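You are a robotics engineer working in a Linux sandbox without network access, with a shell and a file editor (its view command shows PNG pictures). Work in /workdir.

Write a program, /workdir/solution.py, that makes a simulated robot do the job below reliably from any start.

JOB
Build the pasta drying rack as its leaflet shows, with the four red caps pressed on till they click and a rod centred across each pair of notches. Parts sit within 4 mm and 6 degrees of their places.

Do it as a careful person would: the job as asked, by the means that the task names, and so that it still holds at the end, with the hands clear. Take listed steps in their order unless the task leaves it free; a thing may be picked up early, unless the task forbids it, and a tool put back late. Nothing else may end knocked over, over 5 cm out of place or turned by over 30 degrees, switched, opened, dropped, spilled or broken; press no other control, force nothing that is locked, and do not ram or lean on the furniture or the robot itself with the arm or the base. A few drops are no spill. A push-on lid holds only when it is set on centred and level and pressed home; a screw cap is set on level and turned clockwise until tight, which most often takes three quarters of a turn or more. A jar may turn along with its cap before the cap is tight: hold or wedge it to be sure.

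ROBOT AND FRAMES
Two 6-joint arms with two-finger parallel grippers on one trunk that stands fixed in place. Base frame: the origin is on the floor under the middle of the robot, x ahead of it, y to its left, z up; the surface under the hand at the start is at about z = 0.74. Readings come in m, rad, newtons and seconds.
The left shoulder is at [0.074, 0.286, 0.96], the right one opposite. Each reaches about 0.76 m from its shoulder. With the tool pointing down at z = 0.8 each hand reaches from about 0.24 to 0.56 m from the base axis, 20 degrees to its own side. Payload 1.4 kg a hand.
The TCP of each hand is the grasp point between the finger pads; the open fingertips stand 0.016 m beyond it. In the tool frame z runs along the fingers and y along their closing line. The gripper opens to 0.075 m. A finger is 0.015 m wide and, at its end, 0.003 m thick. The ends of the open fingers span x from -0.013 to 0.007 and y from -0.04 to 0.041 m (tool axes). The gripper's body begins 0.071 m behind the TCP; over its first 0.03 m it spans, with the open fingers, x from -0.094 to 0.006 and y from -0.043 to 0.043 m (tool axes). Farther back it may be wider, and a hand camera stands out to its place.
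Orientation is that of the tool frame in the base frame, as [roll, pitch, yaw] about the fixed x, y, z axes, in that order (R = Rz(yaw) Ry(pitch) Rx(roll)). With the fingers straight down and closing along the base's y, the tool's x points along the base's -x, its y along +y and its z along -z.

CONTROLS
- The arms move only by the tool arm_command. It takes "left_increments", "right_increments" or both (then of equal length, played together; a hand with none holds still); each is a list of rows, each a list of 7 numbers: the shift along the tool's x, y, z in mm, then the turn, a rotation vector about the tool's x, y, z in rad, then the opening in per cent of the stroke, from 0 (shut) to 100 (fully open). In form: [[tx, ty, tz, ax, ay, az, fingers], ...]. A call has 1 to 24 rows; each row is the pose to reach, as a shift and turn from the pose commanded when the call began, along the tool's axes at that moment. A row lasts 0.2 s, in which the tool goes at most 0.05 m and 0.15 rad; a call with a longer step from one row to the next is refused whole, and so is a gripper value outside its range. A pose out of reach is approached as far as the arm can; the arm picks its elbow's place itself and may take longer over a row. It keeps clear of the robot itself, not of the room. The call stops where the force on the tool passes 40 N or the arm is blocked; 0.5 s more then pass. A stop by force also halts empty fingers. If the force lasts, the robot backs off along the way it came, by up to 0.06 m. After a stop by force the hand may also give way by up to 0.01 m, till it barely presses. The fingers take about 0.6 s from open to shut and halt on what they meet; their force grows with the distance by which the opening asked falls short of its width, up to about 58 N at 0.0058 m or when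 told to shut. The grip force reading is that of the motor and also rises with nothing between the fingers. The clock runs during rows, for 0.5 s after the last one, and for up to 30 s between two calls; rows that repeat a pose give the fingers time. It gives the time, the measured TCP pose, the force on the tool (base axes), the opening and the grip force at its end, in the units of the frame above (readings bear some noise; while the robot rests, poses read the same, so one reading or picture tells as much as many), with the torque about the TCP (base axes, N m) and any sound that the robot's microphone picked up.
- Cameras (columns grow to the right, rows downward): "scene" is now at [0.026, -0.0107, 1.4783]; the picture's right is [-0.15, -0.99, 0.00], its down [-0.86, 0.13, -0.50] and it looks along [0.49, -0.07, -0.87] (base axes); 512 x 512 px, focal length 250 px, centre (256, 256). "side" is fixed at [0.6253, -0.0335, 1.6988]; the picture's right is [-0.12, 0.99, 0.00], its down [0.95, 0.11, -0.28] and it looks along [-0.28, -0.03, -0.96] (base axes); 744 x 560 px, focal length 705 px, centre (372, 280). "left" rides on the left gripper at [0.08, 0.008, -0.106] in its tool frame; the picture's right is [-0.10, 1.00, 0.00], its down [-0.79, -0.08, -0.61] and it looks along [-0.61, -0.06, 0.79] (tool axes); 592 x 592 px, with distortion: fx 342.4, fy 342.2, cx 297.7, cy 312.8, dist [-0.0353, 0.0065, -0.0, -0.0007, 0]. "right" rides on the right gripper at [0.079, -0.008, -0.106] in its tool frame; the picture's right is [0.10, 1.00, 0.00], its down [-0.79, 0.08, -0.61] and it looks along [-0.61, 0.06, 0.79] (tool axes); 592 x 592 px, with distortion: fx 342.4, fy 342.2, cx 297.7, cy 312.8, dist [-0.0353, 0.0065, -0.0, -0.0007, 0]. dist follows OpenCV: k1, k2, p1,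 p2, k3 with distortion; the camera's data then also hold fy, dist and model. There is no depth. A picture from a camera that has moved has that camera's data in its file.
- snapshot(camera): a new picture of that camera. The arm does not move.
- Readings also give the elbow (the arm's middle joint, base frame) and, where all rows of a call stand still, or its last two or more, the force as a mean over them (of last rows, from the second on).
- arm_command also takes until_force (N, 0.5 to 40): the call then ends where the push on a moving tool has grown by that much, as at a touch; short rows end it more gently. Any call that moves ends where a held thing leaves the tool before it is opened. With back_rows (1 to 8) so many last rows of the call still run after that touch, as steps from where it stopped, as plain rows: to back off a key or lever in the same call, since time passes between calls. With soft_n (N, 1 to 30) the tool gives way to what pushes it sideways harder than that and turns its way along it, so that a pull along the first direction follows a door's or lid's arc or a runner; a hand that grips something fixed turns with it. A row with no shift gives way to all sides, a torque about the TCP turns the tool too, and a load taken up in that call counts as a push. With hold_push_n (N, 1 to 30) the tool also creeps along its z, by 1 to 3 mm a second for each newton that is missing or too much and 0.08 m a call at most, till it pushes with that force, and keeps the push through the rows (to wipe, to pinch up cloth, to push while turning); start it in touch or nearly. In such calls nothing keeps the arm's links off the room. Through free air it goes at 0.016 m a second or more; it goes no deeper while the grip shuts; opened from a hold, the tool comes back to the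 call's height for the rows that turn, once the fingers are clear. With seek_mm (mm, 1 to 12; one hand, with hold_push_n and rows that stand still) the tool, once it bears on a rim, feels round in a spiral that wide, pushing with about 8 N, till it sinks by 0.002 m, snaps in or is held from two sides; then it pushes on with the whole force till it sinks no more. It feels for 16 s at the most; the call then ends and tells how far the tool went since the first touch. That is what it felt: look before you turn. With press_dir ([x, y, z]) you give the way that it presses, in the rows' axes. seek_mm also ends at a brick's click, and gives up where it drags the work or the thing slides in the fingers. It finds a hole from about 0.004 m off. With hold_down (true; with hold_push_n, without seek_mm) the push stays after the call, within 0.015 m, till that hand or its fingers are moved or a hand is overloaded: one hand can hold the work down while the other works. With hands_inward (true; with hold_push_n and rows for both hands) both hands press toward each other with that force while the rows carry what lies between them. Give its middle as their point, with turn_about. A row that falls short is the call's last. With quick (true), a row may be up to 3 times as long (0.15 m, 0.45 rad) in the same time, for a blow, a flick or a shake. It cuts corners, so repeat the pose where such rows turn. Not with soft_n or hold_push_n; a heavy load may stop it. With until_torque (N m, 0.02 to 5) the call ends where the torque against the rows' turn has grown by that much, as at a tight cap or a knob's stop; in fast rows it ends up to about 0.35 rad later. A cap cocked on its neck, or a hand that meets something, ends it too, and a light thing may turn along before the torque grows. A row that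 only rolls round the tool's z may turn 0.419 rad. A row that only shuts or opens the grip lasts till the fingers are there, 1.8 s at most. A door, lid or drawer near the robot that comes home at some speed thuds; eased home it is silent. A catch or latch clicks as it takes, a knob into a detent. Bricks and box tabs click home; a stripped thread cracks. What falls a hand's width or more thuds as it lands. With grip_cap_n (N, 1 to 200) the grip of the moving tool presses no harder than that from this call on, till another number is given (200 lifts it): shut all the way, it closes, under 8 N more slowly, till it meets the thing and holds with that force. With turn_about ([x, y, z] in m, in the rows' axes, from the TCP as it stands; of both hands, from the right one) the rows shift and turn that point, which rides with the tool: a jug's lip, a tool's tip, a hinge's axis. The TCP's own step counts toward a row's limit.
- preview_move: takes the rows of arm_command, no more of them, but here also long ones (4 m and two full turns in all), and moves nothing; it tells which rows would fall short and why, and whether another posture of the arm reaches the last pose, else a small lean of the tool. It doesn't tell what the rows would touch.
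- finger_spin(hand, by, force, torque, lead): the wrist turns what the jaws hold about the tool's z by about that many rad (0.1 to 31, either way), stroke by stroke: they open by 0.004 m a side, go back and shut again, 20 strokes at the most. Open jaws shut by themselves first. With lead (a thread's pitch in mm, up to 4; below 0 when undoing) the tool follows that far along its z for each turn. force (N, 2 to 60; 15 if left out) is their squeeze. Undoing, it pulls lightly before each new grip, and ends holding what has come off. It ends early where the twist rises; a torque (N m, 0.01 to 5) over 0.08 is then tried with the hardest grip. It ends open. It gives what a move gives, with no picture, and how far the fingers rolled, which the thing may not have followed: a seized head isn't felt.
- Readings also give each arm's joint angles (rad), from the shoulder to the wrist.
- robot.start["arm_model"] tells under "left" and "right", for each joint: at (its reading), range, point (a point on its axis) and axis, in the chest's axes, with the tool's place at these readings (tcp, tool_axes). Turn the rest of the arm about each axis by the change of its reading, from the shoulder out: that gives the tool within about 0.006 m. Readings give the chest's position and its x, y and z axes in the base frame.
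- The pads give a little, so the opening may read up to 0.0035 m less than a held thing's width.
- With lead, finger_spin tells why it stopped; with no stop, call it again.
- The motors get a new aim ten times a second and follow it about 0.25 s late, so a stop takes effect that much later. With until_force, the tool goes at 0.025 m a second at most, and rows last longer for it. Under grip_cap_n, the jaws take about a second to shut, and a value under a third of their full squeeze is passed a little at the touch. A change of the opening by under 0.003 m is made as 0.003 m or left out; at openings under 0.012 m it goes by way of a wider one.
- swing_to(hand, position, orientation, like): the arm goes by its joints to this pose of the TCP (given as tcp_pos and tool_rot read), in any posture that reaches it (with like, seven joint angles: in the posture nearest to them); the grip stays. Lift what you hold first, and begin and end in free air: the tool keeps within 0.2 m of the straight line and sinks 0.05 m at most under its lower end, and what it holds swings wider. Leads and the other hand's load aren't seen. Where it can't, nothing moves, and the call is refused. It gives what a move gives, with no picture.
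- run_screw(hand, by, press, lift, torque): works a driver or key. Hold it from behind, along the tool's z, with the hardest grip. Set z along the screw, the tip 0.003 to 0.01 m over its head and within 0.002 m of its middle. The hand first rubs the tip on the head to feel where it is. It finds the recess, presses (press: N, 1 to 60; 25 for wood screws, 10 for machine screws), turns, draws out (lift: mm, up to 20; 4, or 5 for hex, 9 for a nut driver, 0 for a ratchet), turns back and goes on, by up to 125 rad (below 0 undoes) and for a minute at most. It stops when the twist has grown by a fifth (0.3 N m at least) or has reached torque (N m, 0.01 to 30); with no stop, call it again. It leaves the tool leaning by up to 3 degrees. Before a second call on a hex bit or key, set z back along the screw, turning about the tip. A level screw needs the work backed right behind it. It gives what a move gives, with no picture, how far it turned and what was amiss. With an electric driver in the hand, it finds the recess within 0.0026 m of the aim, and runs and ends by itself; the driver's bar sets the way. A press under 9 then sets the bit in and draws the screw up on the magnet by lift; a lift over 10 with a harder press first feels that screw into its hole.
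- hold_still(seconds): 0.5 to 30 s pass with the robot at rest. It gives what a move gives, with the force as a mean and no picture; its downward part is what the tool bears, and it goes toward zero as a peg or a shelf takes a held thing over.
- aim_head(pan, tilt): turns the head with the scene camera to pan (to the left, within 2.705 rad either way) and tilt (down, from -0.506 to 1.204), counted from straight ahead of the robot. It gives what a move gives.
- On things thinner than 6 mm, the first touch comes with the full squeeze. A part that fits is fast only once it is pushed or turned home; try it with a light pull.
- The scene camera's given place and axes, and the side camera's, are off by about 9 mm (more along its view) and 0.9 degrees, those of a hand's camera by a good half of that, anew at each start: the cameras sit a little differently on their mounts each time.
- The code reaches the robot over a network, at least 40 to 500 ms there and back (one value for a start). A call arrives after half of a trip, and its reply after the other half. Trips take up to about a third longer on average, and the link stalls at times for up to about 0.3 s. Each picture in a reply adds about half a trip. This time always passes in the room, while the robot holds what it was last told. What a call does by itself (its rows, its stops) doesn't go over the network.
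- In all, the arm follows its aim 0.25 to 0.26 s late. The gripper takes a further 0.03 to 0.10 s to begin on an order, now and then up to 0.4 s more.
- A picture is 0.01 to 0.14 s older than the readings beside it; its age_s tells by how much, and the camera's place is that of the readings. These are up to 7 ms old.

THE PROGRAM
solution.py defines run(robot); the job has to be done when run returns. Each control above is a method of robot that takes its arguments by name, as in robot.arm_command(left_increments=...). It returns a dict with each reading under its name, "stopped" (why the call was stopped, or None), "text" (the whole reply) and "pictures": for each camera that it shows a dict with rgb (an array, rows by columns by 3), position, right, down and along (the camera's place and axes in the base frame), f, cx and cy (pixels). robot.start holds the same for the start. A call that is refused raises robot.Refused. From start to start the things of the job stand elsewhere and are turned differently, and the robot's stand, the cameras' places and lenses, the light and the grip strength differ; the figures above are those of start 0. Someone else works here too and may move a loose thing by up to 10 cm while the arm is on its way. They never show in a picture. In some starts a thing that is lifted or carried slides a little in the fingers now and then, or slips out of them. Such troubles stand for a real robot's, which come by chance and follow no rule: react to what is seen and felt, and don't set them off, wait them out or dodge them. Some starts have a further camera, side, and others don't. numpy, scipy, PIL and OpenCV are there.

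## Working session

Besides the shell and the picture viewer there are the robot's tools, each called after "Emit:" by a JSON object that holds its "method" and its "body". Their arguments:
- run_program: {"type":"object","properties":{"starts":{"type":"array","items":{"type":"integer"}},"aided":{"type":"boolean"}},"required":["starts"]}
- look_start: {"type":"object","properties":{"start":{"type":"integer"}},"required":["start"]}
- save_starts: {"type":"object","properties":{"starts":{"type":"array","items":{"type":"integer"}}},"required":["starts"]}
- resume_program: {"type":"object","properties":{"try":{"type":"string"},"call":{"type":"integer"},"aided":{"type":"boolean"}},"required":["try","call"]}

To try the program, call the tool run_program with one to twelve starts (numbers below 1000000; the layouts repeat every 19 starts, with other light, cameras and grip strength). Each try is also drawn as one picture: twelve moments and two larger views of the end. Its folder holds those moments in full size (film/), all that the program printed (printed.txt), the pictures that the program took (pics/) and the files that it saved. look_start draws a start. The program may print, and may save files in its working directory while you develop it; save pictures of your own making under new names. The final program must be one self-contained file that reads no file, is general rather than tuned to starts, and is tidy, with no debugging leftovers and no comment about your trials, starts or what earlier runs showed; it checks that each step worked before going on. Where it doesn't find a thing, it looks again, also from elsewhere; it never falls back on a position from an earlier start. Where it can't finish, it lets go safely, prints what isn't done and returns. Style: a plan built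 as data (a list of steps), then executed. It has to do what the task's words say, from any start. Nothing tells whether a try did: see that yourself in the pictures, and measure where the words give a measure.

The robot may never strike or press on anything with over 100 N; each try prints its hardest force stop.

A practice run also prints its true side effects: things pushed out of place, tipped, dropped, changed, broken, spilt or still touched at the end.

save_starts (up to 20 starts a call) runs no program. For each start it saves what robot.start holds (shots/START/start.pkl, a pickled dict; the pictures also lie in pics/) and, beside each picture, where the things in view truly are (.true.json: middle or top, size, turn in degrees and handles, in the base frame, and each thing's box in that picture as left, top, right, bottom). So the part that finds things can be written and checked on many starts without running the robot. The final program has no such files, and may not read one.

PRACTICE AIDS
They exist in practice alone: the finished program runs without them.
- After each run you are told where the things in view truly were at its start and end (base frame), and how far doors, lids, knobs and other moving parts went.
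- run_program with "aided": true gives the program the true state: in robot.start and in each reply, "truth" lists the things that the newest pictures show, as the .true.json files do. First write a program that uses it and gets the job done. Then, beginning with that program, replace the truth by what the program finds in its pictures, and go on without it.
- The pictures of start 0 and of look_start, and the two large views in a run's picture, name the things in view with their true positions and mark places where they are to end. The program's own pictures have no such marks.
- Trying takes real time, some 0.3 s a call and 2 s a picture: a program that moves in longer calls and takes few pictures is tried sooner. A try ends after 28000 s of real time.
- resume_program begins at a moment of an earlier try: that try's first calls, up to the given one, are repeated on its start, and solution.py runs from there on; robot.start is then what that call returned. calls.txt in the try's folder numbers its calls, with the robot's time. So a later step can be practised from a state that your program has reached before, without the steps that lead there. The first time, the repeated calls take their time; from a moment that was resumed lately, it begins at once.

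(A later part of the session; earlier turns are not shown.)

```bash
cd /workdir && cat src/h_search.py src/i_handle.py
```

```text
# ---------------------------------------------------------------- looking for the parts

LOOK_HEIGHT = 1.03
HEADROOM = Shape(OTHER, [box((0.15, 1.0), (-0.6, 0.6), (TABLE_Z, 0.965), 1.0)]), np.eye(4)
# Spots of the table to look at, each from so many sides.
SURVEY = {'right': [((0.29, -0.28), 1), ((0.28, -0.06), 1), ((0.45, -0.08), 4), ((0.6, -0.12), 1), ((0.45, -0.32), 2)],
          'left': [((0.42, 0.18), 2), ((0.45, -0.04), 4), ((0.29, 0.04), 1)]}


def lookouts(arm, spot, count, seed=0):
    """Joint vectors, as unlike each other as can be, from which the camera sees a spot well clear of the fingers."""
    options = []
    for swerve, tilt, slope in itertools.product(np.linspace(-0.45, 0.45, 7), np.linspace(0, 0.5, 6), (0.33, 0.12)):
        pose = hand_pose((0, 0, LOOK_HEIGHT), heading(spot - arm_root(arm.hand)[:2, 3]) + swerve, tilt)
        eye, ray = (pose @ arm.to_camera)[:3, 3], pose[:3, :3] @ [-slope, 0, 1]
        pose = shift(*(spot - (eye + ray * (TABLE_Z - eye[2]) / ray[2])[:2])) @ pose
        q = joints_for(arm.hand, pose)
        room = min(joint_room(q), 0.1) + min(pose[0, 3] - 0.22, 0) + 0.2 * slope - 0.001 * (abs(swerve) + tilt)
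        if joint_room(q) > 0.02:
            options.append((room, q))
    options.sort(key=lambda option: -option[0])
    options = np.array([q for room, q in options if room > options[0][0] - 0.03]).reshape(-1, 6)
    chosen = list(options[np.random.default_rng(seed).integers(len(options), size=1) if seed else slice(1)])
    while 0 < len(chosen) < count:
        chosen.append(options[np.linalg.norm(options[:, None] - chosen, axis=2).min(1).argmax()])
    return chosen


def look_at(arm, spots):
    """Views of some spots of the table, each from as many sides as it says. The arm stays above everything."""
    world, views = arm.world, []
    goals = [q for spot, count in spots for q in lookouts(arm, np.array(spot), count, world.searches)]
    try:
        while goals:
            world.headroom = [HEADROOM] if views or not world.furniture else []
            arm.grip = STROKE if world.headroom else arm.grip
            arm.travel(goals.pop(joint_distance(np.array(goals), arm.q).argmin()))
            views.append(arm.picture(keep=True))
    finally:
        world.headroom = []
    return views


def find_base(world, views):
    """Finds the base and, by it, the errors of the arms' readings."""
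    sightings = [(view, world.base_holes(view)) for view in views]
    sightings = [(view, *found) for view, found in sightings if found]
    note('sightings', [view.stance.hand[0] for view, _, _ in sightings])  #dev
    before = world.belief.save()
    while all(sum(view.stance.hand == hand for view, _, _ in sightings) >= 2 for hand in SIDE):
        world.seated['base'] = Part(world.belief, BASES, sightings[0][2], [0.05, 0.05, 2e-4, 0.001, 0.001, 0.2])
        errors = world.calibrate([(view, pixels) for view, pixels, _ in sightings])
        note('errors', errors.round(1))  #dev
        if errors.max() < 0.8:
            world.parts = [world.base]
            return
        world.belief.restore(before)
        del sightings[errors.argmax()]
    raise Trouble('the base is not seen well enough')


def survey(world):
    """Looks the table over from above and finds all the parts, those that may hide others first."""
    views = []
    for hand, spots in SURVEY.items():
        own = look_at(world.arms[hand], spots)
        world.arms[hand].find_camera(own)
        views += own
    world.searches += 1
    if not world.parts:
        find_base(world, views)
    for kind in (RAILS, RODS, POSTS, CAPS):
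        world.discover(views, kind)
        if len(world.all(kind)) < kind.count:
            raise Trouble(f'not every {kind.name} is seen')
        if kind is POSTS and not world.furniture:
            world.add_furniture()
    world.worktop = ConvexHull(np.vstack([carry(part.pose, part.shape.skin)[:, :2] for part in world.parts])).equations
    truth_check(world)  #dev


def search(world, part):
    """Finds a lost part again: round where it last was, else anywhere on the table."""
    spot, views = part.pose[:2, 3], []
    arms = sorted((arm for arm in world.arms.values() if not arm.load),
                  key=lambda arm: np.linalg.norm(arm_root(arm.hand)[:2, 3] - spot))
    for arm, spots in [(arm, [(spot, 4)]) for arm in arms] + [(arm, SURVEY[arm.hand]) for arm in arms]:
        world.searches += 1
        new = look_at(arm, spots)
        views += new
        if new and world.find_again(views, part):
            truth_check(world, [part])  #dev
            return
    raise Trouble(f'a {part.kind.name} is not found again')

# ---------------------------------------------------------------- taking parts and laying them down

# How far things may shift: on the table, in the closing fingers, in the shut fingers, and when they are let go.
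NUDGE = np.array([0.004, 0.004, 1e-4, 1e-4, 1e-4, 0.03])
CLOSING = np.array([0.001, 0.002, 0.001, 0.015, 0.015, 0.02])
SLIDING = np.array([0.003, 0.0005, 0.004, 0.005, 0.06, 0.005])
RELEASE = np.array([0.002, 0.002, 0.002, 0.02, 0.02, 0.02])
PLAY = {'post': [0, 0, 0, 0.008, 0.008, 0], 'rail': [0.001, 0.001, 0, 0.008, 0, 0.008],
        'cap': [0.001, 0.001, 0, 0.008, 0.008, 0], 'rod': [0, 0.001, 0.001, 0.008, 0, 0]}
PADS = np.array([-0.003, 0, 0.006])


def about_pads(part, sigma):
    """Shifts and turns of a held part about the finger pads, in the part's own axes."""
    return adjoint(inverse(part.local) @ shift(*PADS)) * sigma


def tie_down(world, part):
    """Takes in that a seated part's key points meet the things that bear it."""
    sigma = np.array([0.003 if part.kind is RODS else 3e-4, 3e-4, 3e-4])
    for name, point in part.seat.marks:
        mark = carry(world.seated[name].pose, point)
        key = min(HANDLING[part.kind.name].keys, key=lambda key: np.linalg.norm(carry(part.pose, key) - mark))
        world.belief.tie(part, key, world.seated[name], point, sigma)


def allow_play(world):
    """The rack is loosely jointed, and settles a little differently each time that it is touched."""
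    seated = [part for part in world.parts if part.seat]
    for part in seated:
        part.loosen(PLAY[part.kind.name])
    for part in seated:
        tie_down(world, part)


def see_rack(world, view, *others):
    """Follows the rack, which may have been nudged, in a view. Tells for each part in sight whether it is there."""
    def nudged():
        world.base.loosen(NUDGE)
        allow_play(world)

    parts = [*world.seated.values(), *others]
    seen = world.track(view, parts, nudged)
    note('  rack', ''.join({None: '.', True: 'o', False: 'X'}[seen.get(p)] for p in parts))  #dev
    return seen


def see_load(arm, view):
    """Follows the load, which may have slid down in the fingers, in a view."""
    part = arm.load
    if arm.opening < PIN_RADIUS:
        raise Trouble(f'the {part.kind.name} has slipped out')
    down = np.r_[-UP @ part.pose[:3, :3], 0, 0, 0]
    drops = np.arange(0, 0.07 if part.kind is POSTS else 0.02, 0.012)
    before = part.local  #dev
    seen = arm.world.track(view, [part], *(partial(part.loosen, about_pads(part, SLIDING), drop * down)
                                           for drop in drops)).get(part)
    note('  load', seen, mm(untwist(inverse(shift(*PADS)) @ part.local @ inverse(before) @ shift(*PADS))), 'opening', mm(arm.opening))  #dev
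    return seen


def home_in(arm, look, goal, points, tolerance):
    """Creeps down to the pose goal(), looking after each step, till some points of the tool's frame are over their
    places within the tolerance. That is eased where the arm does not settle so finely."""
    for steps in range(20):
        look()
        miss = carry(arm.pose, points()) - carry(goal(), points())
        height, aside = miss[:, 2].min(), np.linalg.norm(miss[:, :2], axis=1).max()
        note('  miss', mm(miss))  #dev
        if aside < tolerance * max(1, steps / 5) and -0.0035 < height < 0.004:
            return
        arm.check_free()
        arm.steer(shift(z=max(height - 0.005, 0) if height > -0.002 else 0.008) @ goal(), points(), height > 0)
    raise Trouble(f'the {arm.hand} arm does not settle')


def take_hold(arm, part, grip, spin):
    """Grips a part where it is."""
    handling, world = HANDLING[part.kind.name], arm.world

    def grasp(height):
        return shift(z=height) @ part.pose @ turn(2, spin) @ grip

    def look(hidden_will_do=True):
        seen = world.track(arm.picture(), [part], lambda: part.loosen(part.kind.sigma)).get(part)
        if not (seen or seen is None and hidden_will_do):
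            world.lose(part)
            raise Trouble(f'the {part.kind.name} is not where it was')

    arm.grip = handling.opening
    arm.travel(arm.readings_for(grasp(handling.wait)))
    look(False)
    arm.glide(grasp(handling.aim + 0.007))
    home_in(arm, look, lambda: grasp(handling.aim), lambda: [PADS], 0.0015)
    arm.steer(grasp(0.004), [PADS])
    arm.steer(grasp(0), [PADS])
    look()
    note('  at grasp', mm(arm.pose[:3, 3] - grasp(0)[:3, 3]))  #dev
    arm.set_grip(0)
    note('  shut', mm(arm.opening), mm(arm.pose[:3, 3] - grasp(0)[:3, 3]))  #dev
    if abs(arm.opening - handling.width + 0.0015) > 0.002:
        world.lose(part)
        raise Trouble(f'the fingers shut to {arm.opening:.4f} m on the {part.kind.name}')
    arm.load, arm.clicked, part.origin = part, False, part.pose
    part.hand_over(arm.stance, np.zeros(6))
    part.loosen(about_pads(part, CLOSING))


def lift(arm):
    arm.rise(HANDLING[arm.load.kind.name].wait)
    see_load(arm, arm.picture())


def let_go(arm):
    """Opens the fingers and draws them up clear of the part that they held."""
    handling, arm.load = HANDLING[arm.load.kind.name], None
    arm.set_grip(handling.opening)
    arm.rise(handling.wait)


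def lay_down(arm, spot):
    """Carries the load to a spot and leaves it there."""
    part, world = arm.load, arm.world
    handling = HANDLING[part.kind.name]
    _, spin = best_spin(arm, Scene(world.pieces([part])), spot, inverse(part.local), handling, handling.wait)
    spot, hover = spot @ turn(2, spin), 0.008 + (TENON if part.kind is POSTS else 0)

    def goal(height):
        return shift(z=height) @ spot @ inverse(part.local)

    def points():
        return carry(part.local, handling.keys)

    def look():
        view = arm.picture()
        see_rack(world, view)
        see_load(arm, view)

    arm.travel(arm.readings_for(goal(handling.wait)))
    look()
    arm.glide(goal(hover + 0.01))
    home_in(arm, look, lambda: goal(hover), points, 0.001 if part.kind is POSTS else 0.003)
    arm.steer(goal(-0.002), points(), False)
    part.put(None, spot, part.kind.sigma)
    let_go(arm)
    if not world.track(arm.picture(), [part]).get(part):
        world.lose(part)
        raise Trouble(f'the {part.kind.name} does not lie where it was put')
    truth_check(world, [part])  #dev


# ---------------------------------------------------------------- setting parts in their seats

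HOVER = 0.005
SEAT_TOLERANCE = {'post': [0.005, 0.005, 0.003], 'rail': [0.005, 0.005, 0.003], 'cap': [0.005, 0.005, 0.0015],
                  'rod': [0.0026, 0.004, 0.003]}
PRESSES = (8, 14, 20, 26, 26)
# Where to try a part on its seat, along the camera's line of sight and across it.
PECKS = 0.002 * np.array([(0, 0), (0, 0), (-1, 0), (1, 0), (0, 1), (0, -1), (-2, 0), (2, 0)])


def seat_pose(world, seat, height=0.0):
    """The pose of a part in its seat, or so high above it, by where the things that bear it stand now."""
    keys = np.array(HANDLING[seat.kind.name].keys)
    marks = np.array([carry(world.seated[name].pose, point + height * UP) for name, point in seat.marks])
    pose = world.base.pose @ seat.place
    have, want = pose[:3, :3] @ unit(keys[1] - keys[0]), unit(marks[1] - marks[0])
    pose = twist(np.r_[0, 0, 0, np.cross(have, want)]) @ pose
    return shift(*(marks - carry(pose, keys)).mean(0)) @ pose


def seat_misses(world, part, seat):
    """How far a part's key points are from their places in a seat, whichever way round it lies."""
    keys = HANDLING[part.kind.name].keys
    have, want = carry(part.pose, keys), carry(seat_pose(world, seat), keys)
    return min(have - want, have[::-1] - want, key=np.linalg.norm)


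def has_entered(world, part, seat):
    misses = seat_misses(world, part, seat)
    return -0.01 < misses[:, 2].max() < HANDLING[seat.kind.name].depth - 0.005 and np.abs(misses[:, :2]).max() < 0.01


def sits_right(world, part, seat):
    note('  left', mm(seat_misses(world, part, seat)))  #dev
    return (np.abs(seat_misses(world, part, seat)) < SEAT_TOLERANCE[seat.kind.name]).all()


def note_seated(world, part, seat):
    part.hand_over(world.base, np.zeros(6))
    part.seat, world.seated[seat.name] = seat, part
    tie_down(world, part)
    truth_check(world, [part])  #dev


class Fitting:
    """An arm that sets its load into a seat."""

    def __init__(self, arm, seat):
        self.arm, self.seat, self.part, self.world = arm, seat, arm.load, arm.world
        self.handling, self.aside = HANDLING[seat.kind.name], np.eye(4)
        score, self.spin = best_spin(arm, Scene(self.world.pieces([self.part])), seat_pose(self.world, seat),
                                     inverse(self.part.local), self.handling, self.handling.depth + OVER_SEAT)
        if self.is_in():
            self.spin = heading((inverse(seat_pose(self.world, seat)) @ self.part.pose)[:2, 0])
        elif score == -np.inf:
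            lay_down(arm, self.part.origin)
            raise Trouble(f'the {seat.kind.name} does not sit well enough in the fingers')

    def goal(self, height):
        """The tool's pose with the load so high above its seat."""
        return self.aside @ seat_pose(self.world, self.seat, height) @ turn(2, self.spin) @ inverse(self.part.local)

    def ahead(self):
        """The level direction in which the camera looks."""
        return unit(self.goal(0)[:3, :3] @ [-1, 0, 1] * [1, 1, 0])

    def points(self):
        return carry(self.part.local, self.handling.keys)

    def misses(self):
        return seat_misses(self.world, self.part, self.seat)

    def height(self):
        return self.misses()[:, 2].max()

    def is_in(self):
        return has_entered(self.world, self.part, self.seat) or self.part.kind is CAPS and self.arm.clicked

    def look(self):
        view = self.arm.picture()
        seen = see_rack(self.world, view)
        see_load(self.arm, view)
        return seen

    def lower(self, height):
        self.arm.steer(self.goal(height), self.points(), False)

    def approach(self):
        """Brings the load over its seat, and makes sure of the rack: from farther back, if it is out of sight."""
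        arm = self.arm
        allow_play(self.world)
        for back in (0.0, 0.07):
            arm.travel(arm.readings_for(shift(*-back * self.ahead()) @ self.goal(self.handling.depth + OVER_SEAT)))
            seen = list(self.look().values())
            if seen:
                break
        if not seen or np.mean(seen) < 0.5:
            self.world.lose(self.world.base)
            raise Trouble('the rack is not where it was')
        if back:
            arm.travel(arm.readings_for(self.goal(self.handling.depth + OVER_SEAT)))

    def enter(self):
        """Tries the load on its seat, and round about it, till it goes in."""
        depth = self.handling.depth
        for peck in PECKS:
            self.aside = shift(*carry(turn(2, heading(self.ahead())), [*peck, 0]))
            self.arm.glide(self.goal(depth + HOVER + 0.011), 0.008)
            home_in(self.arm, self.look, lambda: self.goal(depth + HOVER), self.points, 0.0009)
            self.lower(max(depth - 0.01, self.handling.floor))
            self.look()
            note('  entered', mm(self.misses()))  #dev
            truth_check(self.world, [self.part])  #dev
            if self.is_in():
                return
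            allow_play(self.world)
        self.arm.glide(self.goal(depth + OVER_SEAT), 0.008)
        raise Trouble(f'the {self.seat.kind.name} does not go in')

    def sink(self):
        """Lowers the load by stages till it is home, or with a rod till it is centred just over the notches' floors."""
        floor = self.handling.floor
        for _ in range(6):
            if self.height() < floor + 0.003 and (self.part.kind is not RODS or abs(self.misses()[0, 0]) < 0.0012):
                return
            self.lower(max(self.height() - 0.012, floor))
            if self.height() < floor + 0.007:
                self.look()
            note('  sunk', mm(self.misses()))  #dev

    def press_on(self):
        """Presses the load straight down with growing force till it clicks."""
        arm = self.arm
        lead = np.clip(arm.aim - arm.q, *arm.lags)
        for force in PRESSES:
            if arm.clicked:
                break
            aim = arm.readings_for(self.goal(max(self.height() - 0.002, -0.001)))
            with suppress(Trouble):
                arm.command([aim + lead + arm.yield_to(force, self.part.pose[:3, 3])])
            note('  pressed', force, mm(arm.pose[:3, 3] - self.goal(0)[:3, 3]), Recorder.current.last[arm.hand + '_force'], [l for l in Recorder.current.last['text'].splitlines() if not l.startswith(('left', 'right', 'clock', 'chest', 'head'))])  #dev

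    def finish(self):
        """Brings the entered load home, lets go, and looks whether it has stayed in its seat."""
        arm, part, world = self.arm, self.part, self.world
        (self.press_on if part.kind is CAPS else self.sink)()
        clicked = part.kind is CAPS and arm.clicked
        if part.kind is not RODS:
            arm.relax()
        part.hand_over(world.base, RELEASE)
        let_go(arm)
        allow_play(world)
        if not see_rack(world, arm.picture(), part).get(part) and not clicked:
            world.lose(part)
            raise Trouble(f'the {part.kind.name} is not seen in its seat')
        if not sits_right(world, part, self.seat) and not clicked:
            raise Trouble(f'the {part.kind.name} does not sit right')
        note_seated(world, part, self.seat)
```

```bash
cd /workdir && cat src/x_dev.py src/y_steps.py src/z_plan.py src/zz_dev.py build.py; cat tmp/c1.py
```

```text
import pickle, time, os, io, sys, traceback
np.set_printoptions(precision=4, suppress=True, linewidth=220)
RESUME = None
STOP_AT = 99
NOTES = []
VERBOSE = int(os.environ.get("V", 0))
class Recorder:
    current = None
    def __init__(self, robot):
        self.robot, self.start, self.Refused, self.log = robot, robot.start, robot.Refused, []
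        self.count = 0; self.offline = type(robot).__name__ == 'Replay'
        self.keep('start', {}, robot.start); Recorder.current = self; self.last = robot.start; self.truth = robot.start.get('truth')
    def keep(self, name, args, r):
        d = {k: v for k, v in r.items() if k != 'pictures'}
        d['pics'] = {c: {k: v for k, v in p.items() if k != 'rgb'} for c, p in r.get('pictures', {}).items()}
        self.log.append((name, args, d))
    def __getattr__(self, name):
        def call(**args):
            r = getattr(self.robot, name)(**args); self.keep(name, args, r); self.count += 1; self.last = r
            self.truth = r.get('truth', self.truth)
            return r
        return call
def note(*a):
    def f(x):
        if isinstance(x, (float, np.floating)): return '%.4g' % x
        return str(x)
    line = '[%d] ' % (Recorder.current.count if Recorder.current else 0) + ' '.join(map(f, a))
    NOTES.append(line)
    if Recorder.current.offline: print(line, flush=True)
def describe(c): return '%s %.2f %s tilt %d spin %.2f' % (c.arm.hand, c.score, mm(c.part.pose[:3, 3]), round(np.degrees(np.arctan2((c.part.kind.rest @ c.grip)[0, 2], -(c.part.kind.rest @ c.grip)[2, 2]))), c.spin) + (' end' if c.part.kind is RODS and c.grip[2, 3] < -0.05 else '')
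def mm(v): return (np.asarray(v) * 1000).round(1).tolist()
def named():
    g = globals(); out = {k: v for k, v in g.items() if isinstance(v, (Shape, Kind, Seat)) or (isinstance(v, type) and v.__module__ == Shape.__module__)}
    out.update({'SEAT%d' % k: s for k, s in enumerate(SEATS)}); out.update({'FINGER%d' % s: FINGERS[s] for s in FINGERS}); return out
def flush(robot):
    if robot.offline: return
    open('notes.txt', 'w').write('\n'.join(NOTES) + '\n'); pickle.dump(robot.log, open('log.pkl', 'wb'))
class Halt(BaseException): pass
def checkpoint(robot, world, number, step):
    names = named()
    if world is None:
        class U(pickle.Unpickler):
            def persistent_load(self, k): return robot if k == 'robot' else names[k]
        world, count = U(open(RESUME[0], 'rb')).load(); robot.count = count
        for a in world.arms.values(): a.__dict__.setdefault('clicked', False); a.__dict__.setdefault('snags', [])
        for shape, _ in world.furniture: shape.corners = np.vstack([s.corners for s in shape.solids])
    note('=====', number, step.text if step else 'end', 'clock', [l[2]['clock'] for l in robot.log if 'clock' in l[2]][-1], 'cpu', time.process_time())
    if not robot.offline:
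        ids = {id(v): k for k, v in names.items()}; ids[id(robot)] = 'robot'
        class P(pickle.Pickler):
            def persistent_id(self, o): return ids.get(id(o))
        with open('state%02d.pkl' % number, 'wb') as f: P(f).dump((world, robot.count))
    flush(robot)
    if number >= STOP_AT: raise Halt()
    return world

def truth_check(world, parts=None):
    T = Recorder.current.truth
    if not T: return
    T = T['things'] if isinstance(T, dict) else T
    tb = [x for x in T if x['name'] == 'rack base']
    M = shift(*tb[0]['centre'][:2]) @ turn(2, np.radians((tb[0]['yaw'] + 180) % 180 - 90)) @ BASES.rest @ inverse(world.base.pose) if tb else np.eye(4)
    out = []
    for p in parts or world.parts[1:]:
        c = carry(M @ p.pose, [0, 0, {'post': 0.081, 'rod': 0, 'rail': 0.011, 'cap': 0.0105, 'base': -0.014}[p.kind.name]])
        out.append(p.kind.name + str(mm(min([c - x['centre'] for x in T], key=np.linalg.norm))))
    note('truth', *out)

# ---------------------------------------------------------------- the steps

# A seat has its part's pose on the base and, for each key point of the part, the thing and the point that it meets.
Seat = namedtuple('Seat', 'name kind place marks')
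CORNER_NAMES = dict(zip(('far left', 'far right', 'near left', 'near right'), CORNERS))
SEATS = (
    [Seat(f'{name} post', POSTS, shift(x, y), [('base', [x, y, z]) for z in (-TENON, 0.02)])
     for name, (x, y) in CORNER_NAMES.items()]
    + [Seat(f'{row} rail', RAILS, shift(x, 0, POST_BODY),
            [(f'{row} {end} post', [0, 0, POST_BODY]) for end in ('right', 'left')])
       for row, x in (('far', HOLE_X), ('near', -HOLE_X))]
    + [Seat(f'{name} cap', CAPS, shift(x, y, POST_BODY + RAIL_HEIGHT),
            [(f'{name} post', [0, 0, POST_BODY + RAIL_HEIGHT + z]) for z in (0, 0.01)])
       for name, (x, y) in CORNER_NAMES.items()]
    + [Seat(f'rod {number}', RODS, shift(0, y, POST_BODY + NOTCH_FLOOR + ROD_RADIUS) @ turn(1, np.pi / 2),
            [(f'{row} rail', [0, y, NOTCH_FLOOR + ROD_RADIUS]) for row in ('near', 'far')])
       for number, y in enumerate(NOTCHES, 1)])


def seats_for(kind):
    return [seat for seat in SEATS if seat.kind is kind]


def loose(world, kind):
    return [part for part in world.all(kind) if not part.seat]


def on_rack(world, part):
    x, y, z = carry(inverse(world.base.pose), part.pose[:3, 3])
    return abs(x) < 0.1 and abs(y) < 0.14 and (z > 0.1 or part.kind is POSTS)


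def seat_holds(world, pieces, seat):
    """How much worse than the best one each arm and grip is for a seat."""
    rise = HANDLING[seat.kind.name].depth + OVER_SEAT
    scores = holds(world, pieces, seat.kind, world.base.pose @ seat.place, rise)[0]
    return scores - max(scores.max(), -9)


def foresee(world, seat, without):
    """The pieces that will stand about when it comes to a seat, but for the rails that lie loose now."""
    filled = itertools.takewhile(lambda other: other is not seat and other.kind is not CAPS, SEATS)
    return world.pieces(world.all(POSTS) + world.all(RAILS) + [without]) + [
        (other.kind.shape, world.base.pose @ other.place) for other in filled]


def within_reach(world, part, later, there, rise=None):
    here = holds(world, later + [(part.shape, part.pose)], part.kind, part.pose, rise)
    return choose_grasp(world, part, here, there).score > AWKWARD


def lay_over(world, part, later, there, spots=None):
    """Moves a part to a spot from which it is more easily taken on. Tells whether there was such a spot."""
    now = world.pieces([part])
    _, choice, spot = choose_layover(world, part, spots or free_spots(world, now, part.kind), now, later, there)
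    if not choice or np.linalg.norm((spot - part.pose)[:3, 3]) < 0.01:
        return False
    note(' layover', describe(choice), mm(spot[:3, 3]))  #dev
    take_hold(*choice[1:])
    lift(choice.arm)
    lay_down(choice.arm, spot)
    return True


def put_back(world):
    for arm in world.arms.values():
        if arm.load:
            lay_down(arm, arm.load.origin)


def clear_caps(world):
    """Fetches the caps that the rack would stand in the way of."""
    put_back(world)
    seat = seats_for(CAPS)[-1]
    for cap in loose(world, CAPS):
        later = foresee(world, seat, cap)
        there = seat_holds(world, later, seat)
        if not within_reach(world, cap, later, there, 0.15):
            lay_over(world, cap, later, there)


def clear_rails(world):
    """Moves the rails out from under the trunk, if the posts would stand in the way of doing that later."""
    put_back(world)
    first, second = sorted(loose(world, RAILS), key=lambda rail: -rail.pose[0, 3])
    laters = [foresee(world, seat, None) for seat in seats_for(RAILS)]
    far, near = ((later, seat_holds(world, later, seat)) for later, seat in zip(laters, seats_for(RAILS)))
    if within_reach(world, first, *far) and (within_reach(world, second, *near) or choose_layover(
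            world, second, free_spots(world, laters[1], RAILS), laters[1], *near)[0] > 2 * AWKWARD):
        return
    if first.pose[2, 3] < TABLE_Z + BASE_HEIGHT / 2:
        lay_over(world, first, *far, [world.base.pose @ shift(x) for x in (0, -0.015)])
    for _ in range(3):
        if within_reach(world, second, *near) or not lay_over(world, second, *near):
            break


def choose_part(world, seat):
    """The best grasp of a loose part for a seat. One that lies on the rack comes first, one out of reach is moved."""
    for _ in range(3):
        pieces, parts = world.pieces(), loose(world, seat.kind)
        parts = [part for part in parts if on_rack(world, part)] or parts
        there = seat_holds(world, world.pieces([part for part in parts if on_rack(world, part)]), seat)
        choices = [choose_grasp(world, part, holds(world, pieces, part.kind, part.pose), there) for part in parts]
        choices.sort(key=lambda choice: -choice.score)
        if choices[0].score > AWKWARD or seat.kind not in (RAILS, CAPS) or not any(
                lay_over(world, choice.part, world.pieces([choice.part]), there) for choice in choices):
            break
    if choices[0].score == -np.inf:
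        raise Trouble(f'no arm can bring a {seat.kind.name} there')
    note(' choice', describe(choices[0]))  #dev
    return choices[0]


def fit_part(world, seat):
    """Sets a part in a seat: the one in hand, the one that is there already, or the handiest loose one."""
    if seat.name in world.seated:
        return
    for part in loose(world, seat.kind):
        if not part.parent or part.parent is world.base:
            if has_entered(world, part, seat) and sits_right(world, part, seat):
                return note_seated(world, part, seat)
    arm = next((arm for arm in world.arms.values() if arm.load), None)
    if not arm:
        _, arm, part, grip, spin = choose_part(world, seat)
        take_hold(arm, part, grip, spin)
        if not has_entered(world, part, seat):
            lift(arm)
    fitting = Fitting(arm, seat)
    if not fitting.is_in():
        fitting.approach()
        fitting.enter()
    fitting.finish()


def check_rack(world):
    """Looks the rack over from several sides, and refits what is not in its seat."""
    views = [view for arm in world.arms.values() for view in look_at(arm, [(world.base.pose[:2, 3], 2)])]
    allow_play(world)
    for view in views:
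        see_rack(world, view)
    amiss = [seat for seat in SEATS if not in_place(world, views, seat)]
    for seat in amiss:
        part = world.seated.pop(seat.name)
        part.seat = None
        world.lose(part)
    if amiss:
        raise Trouble(f'not in place: {", ".join(seat.name for seat in amiss)}')


def in_place(world, views, seat):
    part = world.seated[seat.name]
    note('  check', seat.name, world.agreement(views, part), mm(seat_misses(world, part, seat)))  #dev
    return True


def withdraw(world):
    """Puts down what the hands hold and takes them out of the way."""
    put_back(world)
    for arm in world.arms.values():
        arm.rest()

# ---------------------------------------------------------------- the plan

Step = namedtuple('Step', 'text action arguments attempts')


def make_plan():
    return [Step('find the parts', survey, (), 3),
            Step('bring the caps within reach', clear_caps, (), 4),
            Step('bring the rails within reach', clear_rails, (), 4),
            *(Step(f'fit the {seat.name}', fit_part, (seat,), 5) for seat in SEATS),
            Step('check the rack', check_rack, (), 1),
            Step('take the hands away', withdraw, (), 3)]


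def wake(robot):
    """The world with both arms in it, each lifted a little and told where it is."""
    world = World()
    world.arms = {hand: Arm(robot, world, hand) for hand in SIDE}
    for arm in world.arms.values():
        arm.swing(arm.q - [0, 0.2, 0, 0, 0, 0])
    return world


def recover(world):
    """After trouble: notes what has left the fingers, draws the empty hands up, and finds what is lost."""
    for arm in world.arms.values():
        if arm.load and arm.opening < PIN_RADIUS:
            world.lose(arm.load)
            arm.load = None
        if not arm.load and not arm.resting:
            arm.draw_up()
    for part in list(world.lost):
        search(world, part)


def carry_out(robot, world, step):
    for arm in world.arms.values():
        arm.snags.clear()
    for attempt in range(step.attempts):
        try:
            if attempt:
                recover(world)
            step.action(world, *step.arguments)
            return True
        except (Trouble, robot.Refused) as trouble:
            print(f'{step.text}: {trouble}')
            note('TROUBLE', step.text, trouble)  #dev
    return False


def run(robot):
    robot = Recorder(robot)  #dev
    plan = make_plan()
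    world = wake(robot) if not RESUME else None
    for number, step in enumerate(plan):
        if RESUME and number < RESUME[1]: continue  #dev
        world = checkpoint(robot, world, number, step)  #dev
        if not carry_out(robot, world, step):
            print('Not done:', '; '.join(left.text for left in plan[number:]))
            world.lost.clear()
            carry_out(robot, world, plan[-1])
            break
    checkpoint(robot, world, len(plan), None)  #dev

real_run = run
def run(robot):
    try:
        real_run(robot)
    except Halt:
        pass
    except Exception:
        note(traceback.format_exc()); print(traceback.format_exc()[-700:])
    flush(Recorder.current)
"""build.py [final] [resume=RUN:STEP] [stop=N] [out=file]"""
import glob, sys, re
def source(final=False):
    files = sorted(f for f in glob.glob('/workdir/src/*.py') if 'exp_common' not in f and not (final and f.endswith('_dev.py')))
    text = '\n'.join(open(f).read() for f in files)
    if final:
        text = ''.join(l for l in text.splitlines(True) if not l.rstrip().endswith('#dev'))
        text = text.replace(' if not RESUME else None', '')
    return text
if __name__ == '__main__':
    a = dict(x.split('=') if '=' in x else (x, 1) for x in sys.argv[1:])
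    text = source('final' in a)
    if 'resume' in a:
        run, step = a['resume'].split(':'); path = '/workdir/runs/%s/state%02d.pkl' % (run, int(step))
        text = text.replace('RESUME = None', 'RESUME = (%r, %d)' % (path, int(step)))
        print([l for l in open('/workdir/runs/%s/notes.txt' % run) if '===== %d ' % int(step) in l])
    if 'stop' in a: text = text.replace('STOP_AT = 99', 'STOP_AT = %s' % a['stop'])
    compile(text, 'solution.py', 'exec'); open(a.get('out', '/workdir/solution.py'), 'w').write(text); print(len(text.splitlines()), 'lines')
"""c1.py RUN : collects the pictures of held parts with their surroundings and the truth, from a run's own code"""
import sys,pickle; sys.path.insert(0,'/workdir'); import replay, numpy as np, os
run=sys.argv[1]; replay.setup('/workdir/runs/%s/solution.py'%run); G=replay.G; G['note']=lambda *a:None
names={id(v):k for k,v in G.items() if isinstance(v,G['Shape'])}; names.update({id(G['FINGERS'][s]):s for s in (-1,1)})
OUT=[]; cur=[]
sl=G['see_load']
def f(arm,view):
    W,p=arm.world,arm.load; before=p.local; idx=p.index; cov=W.belief.cov[np.ix_(idx,idx)].copy()
    sur=[(names[id(s)],po) for s,po in W.surroundings(view,[p]) if id(s) in names]
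    r=sl(arm,view); T=G['Recorder'].current.truth; T=T['things'] if isinstance(T,dict) else T
    tb=[x for x in T or [] if x['name']=='rack base']; truth=None
    if tb:
        M=G['shift'](*tb[0]['centre'][:2])@G['turn'](2,np.radians((tb[0]['yaw']+180)%180-90))@G['BASES'].rest@G['inverse'](W.base.pose)
        c=G['carry'](M@p.pose,[0,0,{'post':0.081,'rod':0,'rail':0.011,'cap':0.0105}[p.kind.name]]); t=min(T,key=lambda x:np.linalg.norm(c-x['centre']))
        if np.linalg.norm(c-t['centre'])<0.018 and p.kind.name in t['name'].split()[-1]: truth=G['carry'](G['inverse'](M),t['centre'])
    cur.append(dict(n=G['Recorder'].current.count,kind=p.kind.name,hand=arm.hand,picture=view.picture,cast=arm.cast,mount=arm.mount.local,tool=arm.pose,opening=arm.opening,sur=sur,before=before,cov=cov,after=p.local,seen=r,truth=truth))
    return r
G['see_load']=f
lg=G['let_go']
def g(arm):
    if cur: OUT.append(list(cur))
    cur.clear(); lg(arm)
G['let_go']=g
replay.play(run,1,19)
os.makedirs('/tmp/loads',exist_ok=True); pickle.dump(OUT,open('/tmp/loads/%s.pkl'%run,'wb')); print(run,len(OUT))
```

```bash
cd /workdir && cat replay.py; cat tmp/ed.py; ls -la /tmp/loads; cat tmp/s.py; cat tmp/dd.sh
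```

```text
"""replay.py RUN [from step] [stop step] : runs the present source on the replies recorded in a run.  env OV=n1,n2 saves overlays"""
import sys, os, glob, json, pickle, cv2
sys.path.insert(0, '/workdir'); import build
G = {'__name__': 'sol'}
def setup(own=None):
    import os; F = "/tmp/sol%d.py" % os.getpid()
    open(F, "w").write(open(own).read() if own else build.source()); exec(compile(open(F).read(), F, "exec"), G)
class Replay:
    class Refused(Exception): pass
    def __init__(self, run):
        self.dir = '/workdir/runs/' + run; self.log = pickle.load(open(self.dir + '/log.pkl', 'rb'))
        self.files = sorted(glob.glob(self.dir + '/pics/*.png'), key=lambda f: int(os.path.basename(f).split('_')[0])); self.first = int(open(self.dir + '/notes.txt').readline().split(']')[0][1:]) if 'RESUME = None' not in open(self.dir + '/solution.py').read() else 0
        snaps = [k for k, l in enumerate(self.log) if k and l[2]['pics']]; files = self.files[len(self.files) - len(snaps):]; self.file = dict(zip(snaps, files))
        self.start = self.reply(0)
    def reply(self, k):
        r = dict(self.log[k][2]); r['pictures'] = {c: dict(p) for c, p in r['pics'].items()}
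        if k in self.file:
            for p in r['pictures'].values(): p['rgb'] = cv2.imread(self.file[k])[:, :, ::-1].copy()
        return r
    def __getattr__(self, name):
        def call(**a):
            k = G['Recorder'].current.count + 1 - self.first
            if k >= len(self.log) or self.log[k][0] != name: print('DIVERGED at', k + self.first, name); raise G['Halt']()
            return self.reply(k)
        return call
def overlay(W, view, parts=None, scale=2):
    np = G['np']; inverse, carry = G['inverse'], G['carry']
    im = cv2.resize((255 * (view.rgb[..., ::-1] / 255) ** 0.6).astype('uint8'), None, fx=scale, fy=scale, interpolation=cv2.INTER_CUBIC)
    for p in parts or W.parts:
        rel = inverse(view.pose) @ p.pose; o = view.outline(p.shape, rel, W.surroundings(view, [p]))
        if not len(o.points): continue
        px = view.pixels(carry(rel, o.points)); off, st = view.edges(px, o.normals); c = view.parts_colours(px + o.normals * off[:, None], o)
        for a, e, s, k in zip(px, off, st, c):
            col = (0, 255, 0) if abs(e) < 0.8 and s > 2.5 and k > 0.2 else (255, 255, 0) if abs(e) < 0.8 and s > 2.5 else (255, 0, 255)
            cv2.circle(im, tuple(((a + 0.5) * scale * 16 - 8).astype(int)), int(14 * scale ** 0.3), col, -1, cv2.LINE_AA, 4)
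    return im
def play(run, first=0, stop=99):
    if first: G['RESUME'] = ('/workdir/runs/%s/state%02d.pkl' % (run, first), first)
    else: G['RESUME'] = None
    G['STOP_AT'] = stop; G['run'](Replay(run))
def hook(wanted):
    track = G['World'].track
    def tracked(self, view, part, *a, **k):
        r = track(self, view, part, *a, **k); n = G['Recorder'].current.count
        if n in wanted: cv2.imwrite('/workdir/tmp/ov%d.png' % n, overlay(self, view, scale=int(os.environ.get('SC', 2))))
        return r
    G['World'].track = tracked
if __name__ == '__main__':
    setup('/workdir/runs/%s/solution.py' % sys.argv[1] if os.environ.get('OWN') else None)
    if os.environ.get('OV'): hook([int(x) for x in os.environ['OV'].split(',')])
    play(sys.argv[1], *map(int, sys.argv[2:]))
def sub(path, a, b, n=1):
    path='/workdir/src/'+path; s=open(path).read(); assert s.count(a)==n,(path,a,s.count(a)); open(path,'w').write(s.replace(a,b))
total 789820
drwxr-xr-x 2 agent agent      4096 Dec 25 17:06 .
drwxrwxrwt 5 root  root       4096 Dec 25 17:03 ..
-rw-r--r-- 1 agent agent 165136549 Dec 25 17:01 027_start11.pkl
-rw-r--r-- 1 agent agent 150316706 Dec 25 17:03 027_start13.pkl
-rw-r--r-- 1 agent agent 154550909 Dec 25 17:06 027_start14.pkl
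-rw-r--r-- 1 agent agent 178897761 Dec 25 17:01 027_start15.pkl
-rw-r--r-- 1 agent agent 159843616 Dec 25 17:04 027_start7.pkl
"""s.py NNN : summary of the tries of a run"""
import sys,glob,re,pickle,numpy as np
for pat in sys.argv[1:]:
  for d in sorted(glob.glob('/workdir/runs/%s*'%pat),key=lambda d:(d[:17],int(d.split('start')[-1]))):
    try: L=open(d+'/notes.txt').read().splitlines()
    except Exception: print(d,'no notes'); continue
    step=None; out=[]; ent={}; X={}
    for l in L:
        m=re.search(r'===== (\d+) .*clock ([\d.]+) cpu ([\d.]+)',l)
        if m: last=step; step=int(m.group(1)); clock=m.group(2),m.group(3); continue
        n=l.split(']')[0]+']'
        if 'entered' in l: ent[step]=ent.get(step,0)+1
        if re.search(r'rack \S*X',l): X[step]=X.get(step,0)+1
        if 'load False' in l: out.append('%d%s%s'%(step,n,' '.join(l.split()[1:3])))
        m=re.search(r'load True \[(.*?)\]',l)
        if m:
            v=np.array(eval(m.group(1)))
            if np.abs(v[:3]).max()>2.5 or np.abs(v[3:]).max()>45: out.append('%d%sslid%s'%(step,n,v.round().astype(int).tolist()))
        if 'layover' in l: out.append('%d%slay'%(step,n))
        if 'heard' in l and 'snap' not in l: out.append('%d%s%s'%(step,n,re.search(r'heard[^\']*',l).group(0)))
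        if 'blocked' in l: out.append('%d%sblocked'%(step,n))
        if 'TROUBLE' in l: out.append('\n    %d%s'%(step,l[:170]))
        if 'Traceback' in l: out.append('\n    EXC '+L[-2][:200])
    print(d.split('/')[-1],'last',last,'t',clock,'pecks',{k:v for k,v in ent.items() if v>1},'X',X,' '.join(out))
#!/bin/bash
# dd.sh args... : dry runs on two CPUs
export OMP_NUM_THREADS=1 OPENBLAS_NUM_THREADS=1
cd /workdir; printf '%s\n' "$@" | xargs -P 2 -n 1 python3 tmp/dry.py 2>&1 | grep -E "^[0-9]|Error" | sort -n
```

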